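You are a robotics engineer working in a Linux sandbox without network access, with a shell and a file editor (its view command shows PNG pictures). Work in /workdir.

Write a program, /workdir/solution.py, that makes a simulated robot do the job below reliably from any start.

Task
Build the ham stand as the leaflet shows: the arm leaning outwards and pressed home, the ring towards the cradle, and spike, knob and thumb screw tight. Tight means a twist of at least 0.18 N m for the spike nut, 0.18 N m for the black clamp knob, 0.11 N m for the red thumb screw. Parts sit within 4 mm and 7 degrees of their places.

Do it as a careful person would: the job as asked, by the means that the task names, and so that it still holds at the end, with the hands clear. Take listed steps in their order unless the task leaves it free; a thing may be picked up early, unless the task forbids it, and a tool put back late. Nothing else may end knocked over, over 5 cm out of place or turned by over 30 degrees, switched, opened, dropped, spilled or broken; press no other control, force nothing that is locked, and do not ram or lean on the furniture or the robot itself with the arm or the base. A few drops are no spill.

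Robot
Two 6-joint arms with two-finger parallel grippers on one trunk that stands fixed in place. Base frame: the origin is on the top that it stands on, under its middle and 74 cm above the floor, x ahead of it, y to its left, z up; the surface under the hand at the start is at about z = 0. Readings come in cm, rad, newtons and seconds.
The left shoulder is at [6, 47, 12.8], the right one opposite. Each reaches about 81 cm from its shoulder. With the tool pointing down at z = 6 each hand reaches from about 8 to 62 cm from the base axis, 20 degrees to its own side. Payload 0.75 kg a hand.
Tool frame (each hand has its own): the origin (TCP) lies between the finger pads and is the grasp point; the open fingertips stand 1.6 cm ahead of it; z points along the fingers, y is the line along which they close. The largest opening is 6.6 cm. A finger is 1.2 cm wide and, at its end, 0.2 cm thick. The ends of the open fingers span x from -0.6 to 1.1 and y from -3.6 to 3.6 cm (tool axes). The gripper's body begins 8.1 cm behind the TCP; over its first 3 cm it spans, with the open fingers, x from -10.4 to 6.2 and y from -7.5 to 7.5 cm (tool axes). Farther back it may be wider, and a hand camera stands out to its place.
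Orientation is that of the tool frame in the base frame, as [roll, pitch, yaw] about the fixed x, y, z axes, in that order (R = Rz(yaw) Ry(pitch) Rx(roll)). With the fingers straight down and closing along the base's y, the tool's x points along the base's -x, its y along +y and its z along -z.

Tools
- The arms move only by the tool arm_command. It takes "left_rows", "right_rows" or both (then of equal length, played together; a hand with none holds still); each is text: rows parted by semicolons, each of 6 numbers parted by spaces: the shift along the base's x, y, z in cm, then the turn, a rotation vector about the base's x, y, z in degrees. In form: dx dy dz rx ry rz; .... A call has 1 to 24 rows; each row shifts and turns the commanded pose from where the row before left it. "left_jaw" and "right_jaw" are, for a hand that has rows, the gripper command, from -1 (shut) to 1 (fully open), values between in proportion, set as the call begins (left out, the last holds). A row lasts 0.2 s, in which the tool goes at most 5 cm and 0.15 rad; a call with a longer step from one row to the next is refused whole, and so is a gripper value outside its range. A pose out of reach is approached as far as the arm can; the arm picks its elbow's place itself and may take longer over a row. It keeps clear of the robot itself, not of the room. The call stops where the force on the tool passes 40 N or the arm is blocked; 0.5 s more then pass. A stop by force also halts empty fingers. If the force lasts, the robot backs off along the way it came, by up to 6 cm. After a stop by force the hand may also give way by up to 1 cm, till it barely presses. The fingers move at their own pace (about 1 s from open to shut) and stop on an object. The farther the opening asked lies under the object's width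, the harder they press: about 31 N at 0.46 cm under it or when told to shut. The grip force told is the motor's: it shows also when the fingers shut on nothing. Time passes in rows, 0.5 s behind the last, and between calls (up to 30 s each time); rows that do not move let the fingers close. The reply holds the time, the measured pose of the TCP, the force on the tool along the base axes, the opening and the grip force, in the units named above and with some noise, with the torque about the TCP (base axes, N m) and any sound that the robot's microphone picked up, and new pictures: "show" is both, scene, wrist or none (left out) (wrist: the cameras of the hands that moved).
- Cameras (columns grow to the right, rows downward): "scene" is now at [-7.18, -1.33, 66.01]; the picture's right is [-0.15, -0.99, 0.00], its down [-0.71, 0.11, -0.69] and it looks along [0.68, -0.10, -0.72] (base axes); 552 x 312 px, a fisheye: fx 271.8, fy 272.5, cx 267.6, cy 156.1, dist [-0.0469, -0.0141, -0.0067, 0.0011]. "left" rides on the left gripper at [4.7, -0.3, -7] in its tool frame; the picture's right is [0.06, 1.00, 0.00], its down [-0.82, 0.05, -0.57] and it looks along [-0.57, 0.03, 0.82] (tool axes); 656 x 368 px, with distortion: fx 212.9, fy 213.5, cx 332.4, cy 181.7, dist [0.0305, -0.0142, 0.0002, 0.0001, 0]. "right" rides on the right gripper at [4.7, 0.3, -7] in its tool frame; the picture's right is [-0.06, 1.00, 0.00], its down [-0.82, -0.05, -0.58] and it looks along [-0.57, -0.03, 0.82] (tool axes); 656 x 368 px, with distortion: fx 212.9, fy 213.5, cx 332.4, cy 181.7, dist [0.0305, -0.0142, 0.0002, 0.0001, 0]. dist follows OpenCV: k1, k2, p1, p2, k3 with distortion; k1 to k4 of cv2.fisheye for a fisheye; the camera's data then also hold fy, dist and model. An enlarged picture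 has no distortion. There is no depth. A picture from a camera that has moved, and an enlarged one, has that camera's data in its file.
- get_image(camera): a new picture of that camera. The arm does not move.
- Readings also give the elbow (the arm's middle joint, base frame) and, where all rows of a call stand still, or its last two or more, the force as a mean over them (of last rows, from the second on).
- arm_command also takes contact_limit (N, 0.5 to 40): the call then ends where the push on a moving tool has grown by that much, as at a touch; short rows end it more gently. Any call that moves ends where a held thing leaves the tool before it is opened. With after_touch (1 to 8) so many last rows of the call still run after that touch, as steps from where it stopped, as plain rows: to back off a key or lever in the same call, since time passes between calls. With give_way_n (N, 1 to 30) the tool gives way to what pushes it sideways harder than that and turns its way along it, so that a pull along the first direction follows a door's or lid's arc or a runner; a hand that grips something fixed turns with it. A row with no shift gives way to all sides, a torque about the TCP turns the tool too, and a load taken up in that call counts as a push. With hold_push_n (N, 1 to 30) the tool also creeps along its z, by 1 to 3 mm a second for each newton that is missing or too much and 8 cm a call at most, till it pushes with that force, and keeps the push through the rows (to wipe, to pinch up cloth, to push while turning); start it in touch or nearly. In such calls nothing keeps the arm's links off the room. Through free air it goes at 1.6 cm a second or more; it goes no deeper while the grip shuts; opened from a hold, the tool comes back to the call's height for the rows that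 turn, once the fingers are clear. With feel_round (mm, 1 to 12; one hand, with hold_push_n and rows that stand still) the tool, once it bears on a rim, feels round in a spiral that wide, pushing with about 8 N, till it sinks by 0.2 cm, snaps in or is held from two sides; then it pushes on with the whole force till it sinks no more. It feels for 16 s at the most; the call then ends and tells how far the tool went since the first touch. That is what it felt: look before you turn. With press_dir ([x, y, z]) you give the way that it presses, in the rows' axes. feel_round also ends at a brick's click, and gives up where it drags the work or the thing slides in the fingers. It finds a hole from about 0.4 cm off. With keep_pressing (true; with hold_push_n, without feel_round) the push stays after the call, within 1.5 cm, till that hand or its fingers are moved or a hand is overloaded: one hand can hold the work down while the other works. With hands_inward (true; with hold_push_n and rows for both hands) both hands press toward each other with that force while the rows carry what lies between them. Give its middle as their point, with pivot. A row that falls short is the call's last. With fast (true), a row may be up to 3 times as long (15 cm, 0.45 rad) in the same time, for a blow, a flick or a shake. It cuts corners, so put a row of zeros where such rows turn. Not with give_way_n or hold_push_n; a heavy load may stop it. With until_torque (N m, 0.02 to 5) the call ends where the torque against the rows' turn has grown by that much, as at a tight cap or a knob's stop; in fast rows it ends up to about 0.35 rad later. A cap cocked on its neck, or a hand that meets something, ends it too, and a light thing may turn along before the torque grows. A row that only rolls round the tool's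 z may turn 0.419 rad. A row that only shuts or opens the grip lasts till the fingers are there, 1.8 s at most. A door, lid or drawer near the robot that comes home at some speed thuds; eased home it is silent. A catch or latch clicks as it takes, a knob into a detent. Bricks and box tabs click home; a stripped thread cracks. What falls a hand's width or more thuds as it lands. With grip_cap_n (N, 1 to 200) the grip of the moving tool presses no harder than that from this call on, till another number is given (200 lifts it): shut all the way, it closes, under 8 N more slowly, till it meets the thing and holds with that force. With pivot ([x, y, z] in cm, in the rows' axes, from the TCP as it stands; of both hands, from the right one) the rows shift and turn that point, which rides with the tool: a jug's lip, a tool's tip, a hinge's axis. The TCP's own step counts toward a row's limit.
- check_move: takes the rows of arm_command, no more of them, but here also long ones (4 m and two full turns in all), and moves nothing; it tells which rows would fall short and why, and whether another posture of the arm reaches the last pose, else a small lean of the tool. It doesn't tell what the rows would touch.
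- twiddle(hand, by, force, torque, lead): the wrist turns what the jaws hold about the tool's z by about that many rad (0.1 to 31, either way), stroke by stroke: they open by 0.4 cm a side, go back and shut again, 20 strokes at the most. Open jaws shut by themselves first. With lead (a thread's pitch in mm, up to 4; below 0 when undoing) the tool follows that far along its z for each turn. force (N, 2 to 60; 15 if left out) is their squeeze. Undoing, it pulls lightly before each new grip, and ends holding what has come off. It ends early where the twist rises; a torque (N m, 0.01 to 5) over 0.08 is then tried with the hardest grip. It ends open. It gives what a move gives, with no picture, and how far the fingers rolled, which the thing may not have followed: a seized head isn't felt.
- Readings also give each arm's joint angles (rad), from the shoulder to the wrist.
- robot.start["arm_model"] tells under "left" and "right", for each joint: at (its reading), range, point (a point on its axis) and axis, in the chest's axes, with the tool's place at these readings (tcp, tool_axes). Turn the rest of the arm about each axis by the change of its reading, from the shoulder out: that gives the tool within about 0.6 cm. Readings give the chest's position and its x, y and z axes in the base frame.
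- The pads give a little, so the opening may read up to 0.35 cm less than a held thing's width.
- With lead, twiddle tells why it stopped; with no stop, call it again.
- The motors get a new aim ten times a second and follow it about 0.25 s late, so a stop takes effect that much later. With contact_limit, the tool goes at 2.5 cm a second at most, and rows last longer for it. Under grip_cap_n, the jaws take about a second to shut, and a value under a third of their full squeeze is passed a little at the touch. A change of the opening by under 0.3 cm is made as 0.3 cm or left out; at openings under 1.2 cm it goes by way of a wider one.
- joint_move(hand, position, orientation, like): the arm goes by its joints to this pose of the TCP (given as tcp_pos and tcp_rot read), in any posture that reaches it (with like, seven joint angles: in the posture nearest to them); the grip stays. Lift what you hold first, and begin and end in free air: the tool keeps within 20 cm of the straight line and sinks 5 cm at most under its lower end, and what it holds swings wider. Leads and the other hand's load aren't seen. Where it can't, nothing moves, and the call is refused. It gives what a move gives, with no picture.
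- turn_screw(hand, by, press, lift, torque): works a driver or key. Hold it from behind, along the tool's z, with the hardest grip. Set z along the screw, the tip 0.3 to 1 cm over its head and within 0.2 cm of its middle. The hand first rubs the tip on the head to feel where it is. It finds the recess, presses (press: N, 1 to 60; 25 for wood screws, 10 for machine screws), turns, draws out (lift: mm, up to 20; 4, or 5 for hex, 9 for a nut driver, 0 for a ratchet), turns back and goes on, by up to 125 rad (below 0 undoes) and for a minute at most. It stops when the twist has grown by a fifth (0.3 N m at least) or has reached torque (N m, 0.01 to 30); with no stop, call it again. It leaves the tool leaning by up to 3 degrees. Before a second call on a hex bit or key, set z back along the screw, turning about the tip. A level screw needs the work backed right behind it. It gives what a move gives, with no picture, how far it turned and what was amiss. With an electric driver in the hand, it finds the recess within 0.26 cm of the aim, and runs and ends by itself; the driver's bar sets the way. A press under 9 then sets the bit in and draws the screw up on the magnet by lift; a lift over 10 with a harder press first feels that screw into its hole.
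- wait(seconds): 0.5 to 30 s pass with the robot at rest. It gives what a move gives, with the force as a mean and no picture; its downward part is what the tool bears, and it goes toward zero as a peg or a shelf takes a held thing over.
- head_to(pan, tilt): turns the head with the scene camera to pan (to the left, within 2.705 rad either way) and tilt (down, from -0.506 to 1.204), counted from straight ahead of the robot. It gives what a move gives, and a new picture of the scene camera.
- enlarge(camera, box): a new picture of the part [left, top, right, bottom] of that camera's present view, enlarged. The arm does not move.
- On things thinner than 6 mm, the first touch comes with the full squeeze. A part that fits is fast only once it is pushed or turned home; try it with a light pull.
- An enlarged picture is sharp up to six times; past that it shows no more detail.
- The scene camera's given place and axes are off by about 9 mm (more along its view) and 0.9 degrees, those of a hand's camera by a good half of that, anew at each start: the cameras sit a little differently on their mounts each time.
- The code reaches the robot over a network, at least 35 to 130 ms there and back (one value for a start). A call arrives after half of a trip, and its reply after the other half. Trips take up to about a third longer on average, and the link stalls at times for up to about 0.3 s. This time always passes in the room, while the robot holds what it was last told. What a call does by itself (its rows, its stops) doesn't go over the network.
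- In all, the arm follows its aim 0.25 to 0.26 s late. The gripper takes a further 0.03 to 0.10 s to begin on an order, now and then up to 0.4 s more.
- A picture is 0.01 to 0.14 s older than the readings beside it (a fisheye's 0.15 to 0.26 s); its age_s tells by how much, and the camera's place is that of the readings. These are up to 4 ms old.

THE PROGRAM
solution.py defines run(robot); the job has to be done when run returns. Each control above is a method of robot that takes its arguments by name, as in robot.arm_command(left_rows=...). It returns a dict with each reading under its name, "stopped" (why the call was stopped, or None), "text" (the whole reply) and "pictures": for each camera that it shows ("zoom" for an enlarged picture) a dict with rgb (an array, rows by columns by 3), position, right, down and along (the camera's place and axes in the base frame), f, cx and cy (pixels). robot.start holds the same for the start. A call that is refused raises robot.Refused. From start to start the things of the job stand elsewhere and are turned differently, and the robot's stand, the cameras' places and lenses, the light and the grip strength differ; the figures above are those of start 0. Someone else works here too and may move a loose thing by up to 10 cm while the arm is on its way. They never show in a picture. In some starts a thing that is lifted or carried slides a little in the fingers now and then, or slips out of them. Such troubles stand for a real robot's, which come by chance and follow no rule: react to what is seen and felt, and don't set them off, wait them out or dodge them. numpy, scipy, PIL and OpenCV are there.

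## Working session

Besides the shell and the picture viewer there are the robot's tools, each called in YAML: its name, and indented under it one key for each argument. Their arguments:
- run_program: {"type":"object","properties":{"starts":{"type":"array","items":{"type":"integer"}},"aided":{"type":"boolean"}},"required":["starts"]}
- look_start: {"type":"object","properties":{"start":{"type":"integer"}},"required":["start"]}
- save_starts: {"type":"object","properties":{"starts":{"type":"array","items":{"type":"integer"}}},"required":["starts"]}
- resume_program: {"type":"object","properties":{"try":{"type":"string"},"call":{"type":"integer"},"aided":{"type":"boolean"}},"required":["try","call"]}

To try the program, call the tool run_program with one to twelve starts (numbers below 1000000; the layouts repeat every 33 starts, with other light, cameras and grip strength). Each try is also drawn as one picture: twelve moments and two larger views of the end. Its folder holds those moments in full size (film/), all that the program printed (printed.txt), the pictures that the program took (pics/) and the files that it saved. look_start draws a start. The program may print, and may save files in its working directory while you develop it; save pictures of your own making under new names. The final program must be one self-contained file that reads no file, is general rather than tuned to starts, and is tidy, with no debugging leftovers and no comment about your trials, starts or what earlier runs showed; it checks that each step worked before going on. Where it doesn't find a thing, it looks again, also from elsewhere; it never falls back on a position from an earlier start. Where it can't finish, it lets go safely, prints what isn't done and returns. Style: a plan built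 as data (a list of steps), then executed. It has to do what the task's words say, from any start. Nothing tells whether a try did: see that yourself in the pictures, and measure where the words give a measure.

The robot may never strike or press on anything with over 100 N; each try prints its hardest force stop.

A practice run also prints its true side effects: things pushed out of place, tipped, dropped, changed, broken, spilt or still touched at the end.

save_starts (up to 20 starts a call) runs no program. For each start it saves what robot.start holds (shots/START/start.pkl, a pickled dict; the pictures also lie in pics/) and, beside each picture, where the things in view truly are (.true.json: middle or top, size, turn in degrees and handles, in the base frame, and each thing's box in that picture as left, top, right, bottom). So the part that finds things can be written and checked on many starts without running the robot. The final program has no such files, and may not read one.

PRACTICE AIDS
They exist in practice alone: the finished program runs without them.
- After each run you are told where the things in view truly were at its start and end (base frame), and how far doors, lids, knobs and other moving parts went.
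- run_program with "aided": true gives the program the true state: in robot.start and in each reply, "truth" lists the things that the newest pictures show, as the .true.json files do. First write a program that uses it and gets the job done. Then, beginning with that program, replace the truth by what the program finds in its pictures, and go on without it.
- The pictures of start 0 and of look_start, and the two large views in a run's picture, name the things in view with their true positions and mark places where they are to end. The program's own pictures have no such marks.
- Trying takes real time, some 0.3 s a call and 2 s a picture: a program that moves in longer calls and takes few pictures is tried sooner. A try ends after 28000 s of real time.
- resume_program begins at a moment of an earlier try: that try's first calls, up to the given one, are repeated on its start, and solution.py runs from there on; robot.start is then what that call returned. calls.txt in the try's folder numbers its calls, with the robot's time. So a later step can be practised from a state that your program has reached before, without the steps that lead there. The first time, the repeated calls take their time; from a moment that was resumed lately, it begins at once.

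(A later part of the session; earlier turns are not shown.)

```bash
cd /workdir && ls && wc -l src/*.py dev/*.py && cat dev/build.sh && cat dev/dbg.py
```

```text
__pycache__
backups
dev
pics
runs
shots
solution.py
src
start0
tmp
    77 src/10_geometry.py
   111 src/20_mesh.py
   165 src/30_view.py
    65 src/40_belief.py
    94 src/45_kinematics.py
   219 src/50_parts.py
   256 src/55_world.py
   191 src/60_hand.py
   120 src/65_eyes.py
   143 src/70_survey.py
   274 src/75_planner.py
   134 src/80_looker.py
   423 src/85_worker.py
    69 src/90_plan.py
    22 dev/aim.py
    44 dev/anchor.py
    23 dev/band.py
    19 dev/cal1.py
    25 dev/cal2.py
   119 dev/dbg.py
    10 dev/drags.py
    13 dev/e1.py
    20 dev/e2.py
    29 dev/e3.py
    32 dev/e4.py
    31 dev/e5.py
    29 dev/e6.py
    21 dev/e7.py
    16 dev/e8.py
    36 dev/e9.py
    11 dev/ed.py
    46 dev/fingerfit.py
    29 dev/fric.py
    17 dev/lay.py
    84 dev/lib0.py
     5 dev/log.py
    10 dev/m1.py
     4 dev/m2.py
     4 dev/m3.py
    10 dev/m4.py
    11 dev/mont.py
    10 dev/nutmask.py
    36 dev/plantest.py
    18 dev/rec.py
    35 dev/refit.py
    17 dev/refit2.py
    30 dev/sag.py
    25 dev/sag2.py
    11 dev/scale.py
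    91 dev/shapefit.py
    21 dev/surveytest.py
     7 dev/t12.py
    13 dev/t13.py
    11 dev/tab.py
    53 dev/tools.py
    19 dev/top.py
    38 dev/x0.py
    12 dev/x1.py
    14 dev/x2.py
    43 dev/x3.py
    24 dev/x4.py
    11 dev/x5.py
    35 dev/x7.py
  3635 total
#!/bin/bash
# usage: build.sh [RESUME 'RUN/mark_N' or ''] [UNTIL python tuple]   (development build)   |   build.sh final
cd /workdir
if [ "$1" = final ]; then cat src/*.py > solution.py
else cat src/*.py dev/dbg.py > solution.py; echo "RESUME = '$1'; UNTIL = ${2:-None}" >> solution.py; fi
python -m py_compile solution.py && wc -l solution.py; rm -rf __pycache__


# ---- development aids (not part of the final program)
import pickle, time, json, os
np.set_printoptions(precision=2, suppress=True, linewidth=220)
STEP = [0]; SHOTS = [0]; CALLS = [0]; KEEP = True
def jpg(rgb): return cv2.imencode('.jpg', rgb, [cv2.IMWRITE_JPEG_QUALITY, 95, cv2.IMWRITE_JPEG_SAMPLING_FACTOR, cv2.IMWRITE_JPEG_SAMPLING_FACTOR_444])[1]
class Counted:
    """counts the calls, and saves the world at marks so that a try can be resumed"""
    def __init__(self, robot): self.r = robot; self.start = robot.start; self.Refused = robot.Refused
    def __getattr__(self, n):
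        f = getattr(self.r, n)
        def g(**k):
            CALLS[0] += 1; r = f(**k); self.last = r
            if r.get('stopped'): print('   STOPPED', r['stopped'][:110])
            for l in r.get('text', '').split('\n'):
                if 'sound' in l or 'heard' in l: print('   SOUND', CALLS[0], l)
            return r
        return g
def mark(w, tag):
    d = dict(world=w.world.__dict__, belief=w.belief.__dict__, hands={s: {k: v for k, v in h.__dict__.items() if k not in ('robot', 'world', 'reply', 'pair')} for s, h in w.hands.items()},
             wide={c: {k: x for k, x in v.__dict__.items() if k not in ('rgb', 'smooth', 'im')} for c, v in w.eyes.wide.items()}, extra={k: v for k, v in w.__dict__.items() if k not in ('robot', 'world', 'belief', 'hands', 'eyes', 'recover')}, calls=CALLS[0], shots=SHOTS[0])
    d['world'] = {k: v for k, v in d['world'].items() if k != 'belief'}
    d['world']['seats'] = {n: -1 if s is SEATS[n] else [t is s for t in LODGINGS[n]].index(True) for n, s in w.world.seats.items()}; d['step'] = STEP[0]
    pickle.dump(d, open(f'mark_{CALLS[0]}.pkl', 'wb')); print(f'== mark {CALLS[0]}: {tag}', flush=True)
def restore(w, path):
    d = pickle.load(open(path, 'rb')); w.world.__dict__.update(d['world']); w.belief.__dict__.update(d['belief']); w.__dict__.update(d['extra'])
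    w.world.seats = {n: SEATS[n] if s < 0 else LODGINGS[n][s] for n, s in w.world.seats.items()}; STEP[0] = d['step']
    for s, h in w.hands.items(): h.__dict__.update(d['hands'][s])
    for c, v in d['wide'].items(): w.eyes.wide[c] = View.__new__(View); w.eyes.wide[c].__dict__.update(v)
    CALLS[0] = d['calls']; SHOTS[0] = d['shots']
LAST = [0]; _match = Eyes.match
def match_dbg(self, view, shape, chain, blockers, *a, **k):
    prior = self.world.belief.locate(chain); r = _match(self, view, shape, chain, blockers, *a, **k)
    name = next((n for n, kind in KINDS.items() if kind.shape is shape), 'fingers')
    if a and r is not None and r.score < LAST[0] + 0.03: return r
    LAST[0] = -1 if r is None else r.score
    if not hasattr(view, 'n'):
        SHOTS[0] += 1; view.n = SHOTS[0]; view.im = (255 * (view.rgb[..., ::-1] / 255.) ** .7).astype('uint8'); view.k = 0
    if r is not None:
        ch = r.update[2]
        print(f'   #{view.n} {view.source} {name}{" WARY" * len(a)} sup {r.support:.2f} surp {r.surprise:.1f} d', ch[:3], (ch[3:] / DEG).round(1))
        p = nudge(prior, ch); pts, _ = view.outline(shape, p, blockers, count=250)
        for a in view.project(apply(p, pts)):
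            cv2.circle(view.im, (int(round(a[0] * 16)), int(round(a[1] * 16))), 12, [(255, 255, 0), (255, 0, 255), (0, 255, 255), (0, 255, 0)][view.k % 4], -1, cv2.LINE_AA, 4)
        view.k += 1; cv2.putText(view.im, f'#{view.n} {name} {r.support:.2f} {r.surprise:.1f}', (3, 14 * view.k), 0, .45, (255, 0, 0), 1)
        pickle.dump(dict(rgb=jpg(view.rgb), focal=view.focal, middle=view.middle, dist=view.dist, fisheye=view.fisheye, camera=view.camera, place=p, prior=prior, cov=r.update[1], name=name, source=view.source,
                         carrier=dict(self.world.carrier), places={n: self.world.place(n) for n in list(self.world.carrier) + list(SIDES)}, joints=dict(self.world.joints), openings=dict(self.world.openings)), open(f'v{view.n:03d}_{name}.pkl', 'wb')) if KEEP else None
    cv2.imwrite(f'v{view.n:03d}.jpg', view.im)
    return r
Eyes.match = match_dbg
def start_truth():
    s = int(os.getcwd().split('start')[-1].split('_')[0]) % 33
    return {t['name'].split()[-1]: t for c in ('scene', 'left', 'right') for t in json.load(open(f'/workdir/shots/{s}/pics/000_{c}.true.json'))['things']}
def show(h):
    t=h.berth.place@h.spin@h.grasp.tool
    return '%s(%s%2.0f,%3.0f t%2.0f)'%(h.side[0],h.berth.seat.carrier[0]+' ' if h.berth.seat else '',*t[:2,3],np.degrees(np.arccos(np.clip(-t[2,2],-1,1))))
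LOG = []
_send = Hand.send
def send_dbg(self, rows, opening=None, **o):
    before = dict(q0=self.joints, aim0=self.aim); r = _send(self, rows, opening, **o); p = self.reply; s = self.side
    LOG.append(dict(before, n=CALLS[0], side=s, rows=np.array(rows), opening=opening, o=o, q=self.joints, goal=self.goal, told=self.told, stopped=r, held=self.world.held_by(s),
                    w=np.r_[p[s + '_force'], p[s + '_ft_torque']], mean=p.get(s + '_mean force'), op=self.opening))
    return r
Hand.send = send_dbg
_hop = Hand.hop
def hop_dbg(self, joints):
    before = dict(q0=self.joints, aim0=self.aim); t0 = self.told; _hop(self, joints); p = self.reply; s = self.side; want = frames(s, joints)[5]
    LOG.append(dict(before, n=CALLS[0], side=s, rows=np.array([gap(want, t0)]), opening=None, o={'hop': (gap(self.told, want)[:3] * 10).round(1)}, q=self.joints, goal=joints, told=self.told, stopped=None,
                    held=self.world.held_by(s), w=np.r_[p[s + '_force'], p[s + '_ft_torque']], op=self.opening, bias=self.bias, clock=p['clock']))
Hand.hop = hop_dbg
def dump(): pickle.dump(LOG, open('log.pkl', 'wb'))
def extra_text(r): return ' | '.join(l for l in r['text'].split('\n') if not l.startswith(('left_', 'right_', 'clock', 'chest', 'head')))
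def resumed(robot, path):
    r = Counted(robot); r.start = pickle.load(open('/workdir/shots/0/start.pkl', 'rb')); w = Worker(r); restore(w, '/workdir/runs/' + path + '.pkl'); return w

_plan = plan_holds
def plan_holds(world, name, goals, avoid=()):
    t = time.process_time(); H = _plan(world, name, goals, avoid)
    print(name, 'plan', ' '.join(show(h) for h in H[world.carrier[name] in SIDES:]), '%.0fs' % (time.process_time() - t)); return H
_drag = plan_drag
def plan_drag(world):
    d = _drag(world); print('drag', spare_reach(d.path[0]), d.handle[0], gap(d.path[-1], d.path[0]), show(d.hold), d.in_the_way); return d
_recognise = recognise
def recognise(world, eyes, chart, *a):
    had = set(world.carrier); SHOTS[0] += 1
    pickle.dump(dict(chart=dict({k: v for k, v in chart.__dict__.items() if k not in ('smooth', 'colours')}, rgb=jpg(chart.rgb), seen=np.packbits(chart.seen)), world={k: v for k, v in world.__dict__.items() if k not in ('belief', 'seats')}, belief=world.belief.__dict__), open(f'chart{SHOTS[0]:03d}.pkl', 'wb'))
    hints = _recognise(world, eyes, chart, *a); im = chart.rgb[..., ::-1].copy(); eyes.aimed(chart)
    for n in world.carrier:
        p = world.place(n); pts, _ = chart.outline(KINDS[n].shape, p, count=300)
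        for a in chart.project(apply(p, pts)): cv2.circle(im, (int(a[0] * 16), int(a[1] * 16)), 10, (255, 255, 0) if n in had else (255, 0, 255), -1, cv2.LINE_AA, 4)
    cv2.imwrite(f'v{SHOTS[0]:03d}.jpg', im)
    print(f'   #{SHOTS[0]} chart', chart.source, *[f'{n}{world.middle(n).round(1)}' for n in world.carrier if n not in had], 'MISSING', [n for n in KINDS if n not in world.carrier], [(h.name, round(float(h.score), 2)) for h in hints if h.name not in world.carrier]); return hints
_anchor = Eyes.anchor
def anchor_dbg(self, view, s): print('%s %.2f;' % (s.name, s.score), end=' '); _anchor(self, view, s)
Eyes.anchor = anchor_dbg
for _n in ('pick', 'let_go'):
    def _wrapped(self, *a, _f=getattr(Worker, _n), _n=_n):
        r = _f(self, *a); mark(self, _n + ' ' + [x for x in a if isinstance(x, str)][0]); return r
    setattr(Worker, _n, _wrapped)
import traceback
def run(robot):
    global attempt
    w = resumed(robot, RESUME) if RESUME else Worker(Counted(robot)); notes = []; t0 = time.time(); _attempt = attempt
    if UNTIL: del PLAN[PLAN.index(UNTIL) + 1:]
    def attempt(robot, action, *a):
        step = (action.__name__, *a)
        if step[0] != 'recover' and step in PLAN:
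            STEP[0] = PLAN.index(step)
            if STEP[0]: mark(w, 'begin ' + ' '.join(step))
        t = _attempt(robot, action, *a)
        if t: notes.append(f'{CALLS[0]}:{t}'.replace('the ', '')[:60])
        return t
    try:
        left = carry_out(robot, w, set(PLAN[:STEP[0]]))
        if left: notes.insert(0, f'GAVE UP at {left[0]}')
    except Exception:
        print(traceback.format_exc()); notes.insert(0, 'CRASH ' + traceback.format_exc()[-200:])
    dump(); print(' ' * 2500); print(f'calls {CALLS[0]} real {time.time() - t0:.0f} s', *notes[:9], sep=' | ')
```

```bash
cd /workdir && cat src/10_geometry.py src/45_kinematics.py src/50_parts.py
```

```text
from collections import Counter
from dataclasses import dataclass, field
from itertools import islice, product

import cv2
import numpy as np
from scipy.spatial.transform import Rotation

# ---------------------------------------------------------------- geometry
# Lengths are in cm and angles in rad. A pose is a 4 x 4 matrix.

X, Y, Z = np.eye(3)
DEG = np.pi / 180


def unit(v):
    return v / np.maximum(np.linalg.norm(v, axis=-1, keepdims=True), 1e-12)


def wrap(angle, period=2 * np.pi):
    return (angle + period / 2) % period - period / 2


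def rot(vector):
    return cv2.Rodrigues(np.array(vector, float))[0]


def rotvec(matrix):
    return Rotation.from_matrix(matrix[:3, :3]).as_rotvec()


def pose(position=(0, 0, 0), rotation=None):
    result = np.eye(4)
    result[:3, 3] = position
    if rotation is not None:
        result[:3, :3] = rotation
    return result


def shift(x=0.0, y=0.0, z=0.0):
    return pose((x, y, z))


def turn(vector):
    return pose(rotation=rot(vector))


def inv(p):
    return pose(-p[:3, :3].T @ p[:3, 3], p[:3, :3].T)


def apply(p, points):
    return np.asarray(points, float) @ p[:3, :3].T + p[:3, 3]


def nudge(p, twist):
    """The pose shifted by twist[:3] and turned about its own origin by twist[3:]."""
    return pose(p[:3, 3] + twist[:3], rot(twist[3:]) @ p[:3, :3])


def gap(a, b):
    """The twist that takes pose b to pose a."""
    return np.r_[a[:3, 3] - b[:3, 3], rotvec(a[:3, :3] @ b[:3, :3].T)]


def heading(v):
    return np.arctan2(v[1], v[0])


def angle_between(a, b):
    return np.arccos(np.clip(unit(a) @ unit(b), -1, 1))


def swing(a, b):
    """The shortest rotation that takes direction a to direction b."""
    return rot(unit(np.cross(a, b)) * angle_between(a, b))



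# ---------------------------------------------------------------- kinematics
# Joints: pan, shoulder, elbow, forearm roll, wrist bend, tool roll. At zero the arm points straight up.

SIDES = {'left': 1, 'right': -1}
JOINT_AXES = (Z, Y, Y, Z, Y, Z)
UPPER_ARM, FOREARM, WRIST = 30.585, 30.0, 20.0
LINKS = (0.0, 0.0, UPPER_ARM, FOREARM, 0.0, WRIST)
LOWEST = np.array([-2.2, -1.45, 0.33, -1.9, 0.3, -2.95])
HIGHEST = np.array([2.2, 1.36, 2.8, 1.9, 2.13, 2.95])
LENS = shift(4.7, 0, -7)


def shoulder(side):
    return np.array([6.0, 47.0 * SIDES[side], 12.8])


def spins(axis, angles):
    """Poses turned about one axis by each of the angles."""
    angles = np.asarray(angles, float)[..., None, None]
    skew = np.pad(np.cross(np.eye(3), axis), (0, 1))
    return np.eye(4) + np.sin(angles) * skew + (1 - np.cos(angles)) * (skew @ skew)


def frames(side, joints):
    """The frame behind each joint; the last is the tool's. Joints may be stacked."""
    result = [pose(shoulder(side))]
    for index, (link, axis) in enumerate(zip(LINKS, JOINT_AXES)):
        result.append(result[-1] @ shift(z=link) @ spins(axis, joints[..., index]))
    return result[1:]


def joints_for(side, tools):
    """The joints that give a tool pose, elbow up. Poses may be stacked."""
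    wrist = tools[..., :3, 3] - WRIST * tools[..., :3, 2] - shoulder(side)
    pan = np.arctan2(wrist[..., 1], wrist[..., 0])
    cosine = (np.sum(wrist ** 2, axis=-1) - UPPER_ARM ** 2 - FOREARM ** 2) / (2 * UPPER_ARM * FOREARM)
    elbow = np.arccos(np.clip(cosine, -1, 1))
    lift = (np.arctan2(np.hypot(wrist[..., 0], wrist[..., 1]), wrist[..., 2])
            - np.arctan2(FOREARM * np.sin(elbow), UPPER_ARM + FOREARM * np.cos(elbow)))
    rest = spins(Y, -lift - elbow) @ spins(Z, -pan) @ tools
    return np.stack([pan, lift, elbow, np.arctan2(rest[..., 1, 2], rest[..., 0, 2]),
                     np.arccos(np.clip(rest[..., 2, 2], -1, 1)),
                     np.arctan2(rest[..., 2, 1], -rest[..., 2, 0])], axis=-1)


def leeway(joints):
    """How far the joints are from the nearest end of their range; below zero they are beyond it."""
    return np.minimum(joints - LOWEST, HIGHEST - joints).min(axis=-1)


def arm_chain(side, joints):
    """The chain from the table to the true tool, with the errors of foot, joints and wrist."""
    chain = [pose(shoulder(side)), side + ' foot']
    for index, (link, axis) in enumerate(zip(LINKS, JOINT_AXES)):
        chain += [side + ' play'] * (index == 5)
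        chain += [shift(z=link) @ spins(axis, joints[..., index]), f'{side} {index}']
    return chain


# The hand in its tool frame. A finger's sections: z, far x, near x, inner y, outer y (from the pad).
WIDEST, TIP, PAD_X = 6.6, 1.6, 0.2
FINGER = ((-8.1, -2.6, 1.4, 0.9, 4.2), (-4.0, -2.25, 2.3, 0.55, 3.3), (TIP, -0.55, 0.9, 0.0, 0.2))
PALM = loft([oblong(9, 8, -24), oblong(16.8, 15, -15, -2.0), oblong(16.8, 15, -11, -2.0), oblong(10.6, 15, -8.1, 0.9)])
CAMERA = loft([oblong(3.0, 4.4, -8.1, 4.9), oblong(1.6, 4.4, -6.8, 5.0)])
FINGER_LINES = np.array([
    [(0.83, 0.0, 1.57), (-0.18, 0.0, 1.57)], [(0.83, 0.0, 1.57), (0.83, 0.18, 1.57)],
    [(-0.18, 0.0, 1.57), (-2.5, 0.647, -4.83)], [(0.83, 0.0, 1.57), (1.708, 0.57, -3.23)],
    [(0.83, 0.176, 1.57), (1.486, 1.961, -2.03)], [(2.243, 1.1, -4.13), (2.307, 2.0, -4.13)]])


def finger_edges(opening):
    lines = FINGER_LINES + Y * opening / 2
    return wire(np.r_[lines, lines * [1, -1, 1]])


def finger(sign):
    return loft([oblong(near - far, outer - inner, z, (near + far) / 2, sign * (outer + inner) / 2)
                 for z, far, near, inner, outer in FINGER])


FINGERS = {sign: finger(sign) for sign in (1, -1)}
FINGER_CLOUDS = {sign: shape.cloud(0.7) for sign, shape in FINGERS.items()}
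PALM_CLOUD = (PALM + CAMERA).cloud(1.8)


def hand_cloud(opening):
    return np.vstack([PALM_CLOUD] + [cloud + Y * sign * opening / 2 for sign, cloud in FINGER_CLOUDS.items()])


def hand_corners(opening):
    return np.unique(np.vstack([PALM.points, CAMERA.points]
                               + [shape.points + Y * sign * opening / 2 for sign, shape in FINGERS.items()]), axis=0)


# ---------------------------------------------------------------- the kit

@dataclass
class Grasp:
    tool: np.ndarray    # in the part's frame
    width: float
    cost: float
    square: bool        # the tool's z lies on the part's axis

    @property
    def opening(self):
        return min(WIDEST, self.width + 1.5)


def pinches(point, across, width, tilts, bites, cost=0.0, down=-Z):
    """Grasps that close along across on a point, which lies a bite behind the fingertips.

    They come along down, turned about the closing line by each tilt (in degrees)."""
    across, result = unit(np.array(across, float)), []
    for sign, tilt, bite in product((1, -1), tilts, bites):
        along = rot(across * tilt * DEG) @ down
        axes = np.c_[np.cross(sign * across, along), sign * across, along]
        square = bool(along @ Z < -0.999 and np.hypot(*point[:2]) < 0.01)
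        tool = pose(point + axes @ [0 if square else -PAD_X, 0, bite - TIP], axes)
        result.append(Grasp(tool, width, cost + 2 * (max(bites) - bite), square))
    return result


@dataclass
class Kind:
    shape: Shape
    boxes: list
    colour: str
    rests: tuple = (Z,)     # the part's directions that may point up when it lies on the table, likeliest first
    turns: int = 1          # in how many turns about its z it looks the same
    grasps: list = field(default_factory=list)
    leans: tuple = ()       # by how many degrees it may be taken askew, so that it tips up as the fingers shut

    def __post_init__(self):
        self.cloud = self.shape.cloud(max(0.7, self.shape.radius / 14))
        self.grasps = [grasp for grasp in self.grasps if distances(self.boxes, apply(grasp.tool, PALM_CLOUD)).min() > 1.5]
        self.hull = self.shape.cloud(max(1.0, self.shape.radius / 4))
        self.round = self.turns > 4
        self.spins = spins(Z, np.arange(self.turns) * 2 * np.pi / self.turns)

    def rest(self, up, position=(0, 0), yaw=0.0):
        """Its pose on the table, with its middle over the position."""
        axes = rot(Z * yaw) @ (rot(X * np.pi) if up @ Z < -0.999 else swing(up, Z))
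        middle = axes @ self.shape.centre
        return pose(np.r_[position - middle[:2], -(self.shape.points @ axes[2]).min()], axes)

    def settled(self, place):
        """Its pose on the table that is nearest to the given one."""
        place, up = min(product(place @ self.spins, self.rests), key=lambda pair: -(pair[0][2, :3] @ pair[1]).round(6))
        level = swing(place[:3, :3] @ up, Z) @ place[:3, :3] @ self.rest(up)[:3, :3].T
        return self.rest(up, apply(place, self.shape.centre)[:2], heading(level[:, 0]))

    def yaws(self, up, step):
        """The turns on the table that differ from each other."""
        return np.arange(0, 2 * np.pi / (self.turns if abs(up[2]) > 0.9 else 1) - 1e-6, step)


def leaning(degrees):
    """The direction that points up when a part has rolled this far about its x."""
    return rot(-X * degrees * DEG) @ Z


def stud(neck, bottom, shoulder, top):
    return (loft([oblong(neck, neck, bottom), oblong(neck, neck, shoulder - 0.12),
                  oblong(neck - 0.17, neck - 0.17, shoulder)])
            + lathe([(0.395, shoulder), (0.395, top - 0.29), (0.235, top)], 20))


def bored(radius, height, bore, chamfer):
    return lathe([(radius, 0), (radius, height), (bore + chamfer, height), (bore, height - chamfer), (bore, 0)],
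                 closed=True)


def plate(length, width, thickness, hole, x=0.0):
    return loft([oblong(length, width, 0, x), oblong(length, width, thickness, x),
                 oblong(hole, hole, thickness), oblong(hole, hole, 0)], closed=True)


def arm_side(y, inset):
    """The wooden arm's bowed outline at this y, drawn in by the rounding of its edges."""
    share = np.linspace(0, 1, 11)
    bow, z = 4 * share * (1 - share), inset + share * (ARM_TOP - 2 * inset)
    back, front = -2.1 + 2.78 * share - 0.137 * bow, 2.08 + 2.2 * share - 0.905 * bow
    return np.r_[np.c_[back + inset, np.full(11, y), z], np.c_[front - inset, np.full(11, y), z][::-1]]


def rounded_block(length, width, bottom, top, radius):
    angles = np.linspace(0, np.pi / 2, 4)
    corners = [(corner, rot(Z * (angle + index * np.pi / 2)) @ X)
               for index, corner in enumerate(oblong(length - 2 * radius, width - 2 * radius, 0)) for angle in angles]
    levels = ([(angle, bottom + radius * (1 - np.cos(angle))) for angle in angles]
              + [(angle, top - radius * (1 - np.cos(angle))) for angle in angles[::-1]])
    return loft([[corner + radius * np.sin(angle + 0.01) * outwards + z * Z for corner, outwards in corners]
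                 for angle, z in levels])


STUD_X, SOCKET_X, PLATE_TOP, SHANK_TOP, STUD_TOP, SOCKET_TOP = -11.0, 13.5, 2.3, 5.46, 6.55, 4.55
ARM_X, ARM_EDGE, ARM_TOP, NECK_TOP, ARM_STUD_TOP, TENON = 2.48, 1.8, 12.2, 12.82, 14.88, 2.25
LEAD = 0.125 / (2 * np.pi)      # how far a thread advances for each rad
BOSS_X, BOSS_TOP, SCREW_SHAFT, HOLDER_TOP = -5.5, 8.58, 1.87, 2.4
DISH_RADIUS, DISH_TOP, DISH_FLOOR, SPACER_TOP, CRADLE_TOP, RING_TOP, WASHER_TOP = 5.45, 1.9, 0.4, 2.0, 0.8, 0.78, 0.87
WING = shift(0, 2.818, 0.783) @ turn(X * 0.841) @ shift(y=2.33)
WINGS = (WING, turn(Z * np.pi) @ WING)
BAND = shift(BOSS_X, 0, 4.1) @ turn(Y * np.pi / 2)
AROUND, SIDEWAYS, COARSE, NEAR_TOP = range(-180, 180, 5), range(-140, 141, 5), range(-140, 141, 10), range(-35, 36, 5)
BOARD = shift(-9.6) @ turn(Y * 30 * DEG)

KINDS = {
    'leaflet': Kind(
        block(0.3, 42, 0.2, 30.5).moved(BOARD), [box(3, 44, 0, 31.5, 0.2, BOARD), box(8, 43, 0, 20, 6)], 'any'),
    'base': Kind(
        block(38, 15, 0.5, PLATE_TOP) + block(1, 1, 0, 0.5) + stud(1.0, PLATE_TOP, SHANK_TOP, STUD_TOP).moved(shift(STUD_X))
        + loft([oblong(4.26, 3.66, PLATE_TOP), oblong(4.26, 3.66, SOCKET_TOP), oblong(3.48, 2.88, SOCKET_TOP),
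                oblong(3.08, 2.48, SOCKET_TOP - 0.5), oblong(3.08, 2.48, PLATE_TOP)], closed=True).moved(shift(SOCKET_X)),
        [box(38, 15, 0, PLATE_TOP), drum(0.6, 0, STUD_TOP, STUD_X), box(4.3, 3.7, 0, SOCKET_TOP, SOCKET_X)], 'grey',
        grasps=[grasp for x, z, across, width in ((STUD_X, 4.6, X, 1.0), (STUD_X, 4.6, Y, 1.0), (SOCKET_X, 4.1, X, 4.26),
                                                  (SOCKET_X, 4.1, Y, 3.66))
                for grasp in pinches((x, 0, z), across, width, range(-45, 46, 5), (1.0,))]),
    'holder': Kind(
        block(12, 7, 0, HOLDER_TOP) + loop(oblong(3.11, 2.51, HOLDER_TOP, -2.5)) + loop(oblong(0.92, 0.92, HOLDER_TOP, 4.2)),
        [box(12, 7, 0, HOLDER_TOP)], 'grey'),
    'dish': Kind(
        lathe([(DISH_RADIUS, 0), (DISH_RADIUS, DISH_TOP), (5.14, DISH_TOP), (5.14, 0.8), (5.04, 0.6), (4.84, 0.47),
               (4.54, DISH_FLOOR), (0.775, DISH_FLOOR), (0.775, 0)], 48, True),
        [drum(DISH_RADIUS, 0, DISH_FLOOR)]
        + [box(0.45, 2.8, 0, DISH_TOP, 5.22, turn(Z * angle * DEG)) for angle in range(0, 360, 30)], 'grey', (Z, -Z), 24,
        pinches((5.3, 0, 1.5), X, 0.3, NEAR_TOP, (0.7, 0.45))),
    'spacer': Kind(
        bored(2.1, SPACER_TOP, 0.785, 0.09), [drum(2.1, 0, SPACER_TOP)], 'black', (Z, Y), 24,
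        pinches((0, 0, 1.2), X, 4.2, SIDEWAYS, (0.8, 0.5))),
    'cradle': Kind(
        sum((block(5, 4.66, -0.41, 0).moved(wing) for wing in WINGS), plate(5, 5.63, CRADLE_TOP, 1.074)),
        [box(5, 5.7, 0, CRADLE_TOP)] + [box(5, 4.7, -0.41, 0, frame=wing) for wing in WINGS], 'grey', (Z, X, -Z), 2,
        pinches((0, 0, 0.5), X, 5.0, NEAR_TOP, (0.35, 0.15))),
    'nut': Kind(
        lathe([(0.54, 0), (1.3, 0), (1.3, 1.5), (0.91, 1.5), (0.12, 4.04), (0.001, 4.04), (0.001, 1), (0.41, 1),
               (0.41, 0.13)], 24, True),
        [drum(1.3, 0, 1.5), drum(0.6, 0, 4.0)], 'grey', (Y, Z), 24,
        pinches((0, 0, 0.9), X, 2.5, SIDEWAYS, (0.65, 0.4))),
    'arm': Kind(
        loft([oblong(2.6, 2.0, -TENON), oblong(3.0, 2.4, 0.2 - TENON), oblong(3.0, 2.4, 0)])
        + loft([arm_side(y, inset) for y, inset in ((-1.7, 0.25), (-1.61, 0.09), (-1.45, 0), (1.45, 0), (1.61, 0.09),
                                                    (1.7, 0.25))])
        + stud(1.19, ARM_TOP, NECK_TOP, ARM_STUD_TOP).moved(shift(ARM_X)),
        [box(3, 2.4, -TENON, 0), box(4.3, 3.4, 0, 4, 0.05), box(3.6, 3.4, 4, 8.2, 0.6), box(4.5, 3.4, 8.2, ARM_TOP, 2.05),
         drum(0.6, ARM_TOP, ARM_STUD_TOP, ARM_X)], 'gold', (Y, -Y, unit(X - 0.2 * Z)), 1,
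        [grasp for x, z, slope, width, tilts, bites, cost in (
            (0.87, 6.8, 0.225, 3.0, SIDEWAYS, (1.2, 0.7), 0), (0.31, 3.7, 0.136, 3.35, COARSE, (0.9,), 4),
            (1.79, 10.2, 0.315, 3.12, COARSE, (0.9,), 4), (0, -1.05, 0, 3.0, COARSE, (0.7,), 12))
         for grasp in pinches((x, 0, z), X - slope * Z, width, tilts, bites, cost, unit(-Z - slope * X))]
        + pinches((2.2, 0, 11.0), Y, 3.4, NEAR_TOP, (1.0,)), (-20, -10, 10, 20)),
    'ring': Kind(
        plate(8.7, 3.21, RING_TOP, 1.265, -2.55)
        + lathe([(3.5, -0.905), (3.5, 0.905), (3.1, 0.905), (3.1, -0.905)], closed=True).moved(BAND)
        + lathe([(0.945, 7.4), (0.945, BOSS_TOP), (0.595, BOSS_TOP), (0.447, BOSS_TOP - 0.15), (0.447, 7.4)], 24,
                True).moved(shift(BOSS_X)),
        [box(8.7, 3.2, 0, RING_TOP, -2.55), drum(3.5, -0.91, 0.91, frame=BAND), drum(0.95, 7, BOSS_TOP, BOSS_X)],
        'grey', (Z, X), 1,
        pinches((BOSS_X, 0, 7.8), X, 1.85, NEAR_TOP, (1.2,), 6.0)
        + [grasp for grasp in pinches((-1.7, 0, 0.4), Y, 3.2, range(-30, 1, 5), (0.3,)) if grasp.tool[0, 0] > 0], (-15, 15)),
    'washer': Kind(
        bored(1.35, WASHER_TOP, 0.465, 0.085), [drum(1.35, 0, WASHER_TOP)], 'gold', (Z, Y), 24,
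        pinches((0, 0, 0.5), X, 2.7, SIDEWAYS, (0.35, 0.15))),
    'knob': Kind(
        lathe([(1.31, 0), (1.56, 0.82), (1.7, 1.3), (1.7, 2.18), (1.58, 2.41), (1.13, 2.77)]),
        [drum(1.7, 0, 2.75)], 'black', (Z, Y, -Z), 24,
        pinches((0, 0, 1.75), X, 3.4, AROUND, (0.8,))),
    'screw': Kind(
        rounded_block(3.38, 0.99, 2.55, 4.04, 0.24) + lathe([(0.85, SCREW_SHAFT), (0.85, 2.55)], 24)
        + lathe([(0.23, 0), (0.39, 0.23), (0.39, SCREW_SHAFT)], 16),
        [box(3.4, 1.0, 2.5, 4.0), drum(0.85, SCREW_SHAFT, 2.6), drum(0.4, 0, 2)], 'red', (leaning(103), -Z), 2,
        pinches((0, 0, 3.3), X, 3.4, AROUND, (0.55, 0.3, 0.1))),
}


@dataclass
class Seat:
    """Where a part goes on its carrier. It meets the carrier at the first of its gates, and narrows at the others."""
    carrier: str
    place: np.ndarray
    gates: tuple
    torque: float = 0.0


def on_stud(z, gates=(STUD_TOP, SHANK_TOP), torque=0.0):
    return Seat('base', shift(STUD_X, 0, z), tuple(gate - z for gate in gates), torque)


def on_arm(z, gates=(ARM_STUD_TOP,), torque=0.0):
    return Seat('arm', shift(ARM_X, 0, z), tuple(gate - z for gate in gates), torque)


SEATS = {
    'dish': on_stud(PLATE_TOP),
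    'spacer': on_stud(PLATE_TOP + DISH_FLOOR),
    'cradle': on_stud(PLATE_TOP + DISH_FLOOR + SPACER_TOP),
    'nut': on_stud(PLATE_TOP + DISH_FLOOR + SPACER_TOP + CRADLE_TOP, (STUD_TOP,), 0.18),
    'arm': Seat('base', shift(SOCKET_X, 0, SOCKET_TOP), (TENON,)),
    'ring': on_arm(ARM_TOP, (ARM_STUD_TOP, NECK_TOP)),
    'washer': on_arm(ARM_TOP + RING_TOP),
    'knob': on_arm(ARM_TOP + RING_TOP + WASHER_TOP, torque=0.18),
    'screw': Seat('ring', shift(BOSS_X, 0, BOSS_TOP - SCREW_SHAFT), (SCREW_SHAFT,), 0.11),
}
LODGINGS = {        # where a part can be stood to be taken anew
    'screw': [Seat('holder', shift(4.2, 0, HOLDER_TOP - SCREW_SHAFT) @ turn(Z * yaw * DEG), (SCREW_SHAFT,))
              for yaw in range(0, 180, 15)],
    'arm': [Seat('holder', shift(-2.5, 0, HOLDER_TOP) @ turn(Z * yaw), (TENON,)) for yaw in (0, np.pi)],
}
INLETS = {          # where a threaded part stays by itself before it is screwed in
    'screw': [Seat('ring', shift(BOSS_X, 0, BOSS_TOP - 1.05) @ turn(Z * yaw * DEG), (1.05,)) for yaw in range(0, 180, 15)],
}
PRESSES = pinches((1.75, 0, ARM_TOP), Y, 0.3, range(-40, 41, 5), (0,))      # the fingertips astride the arm's stud
```

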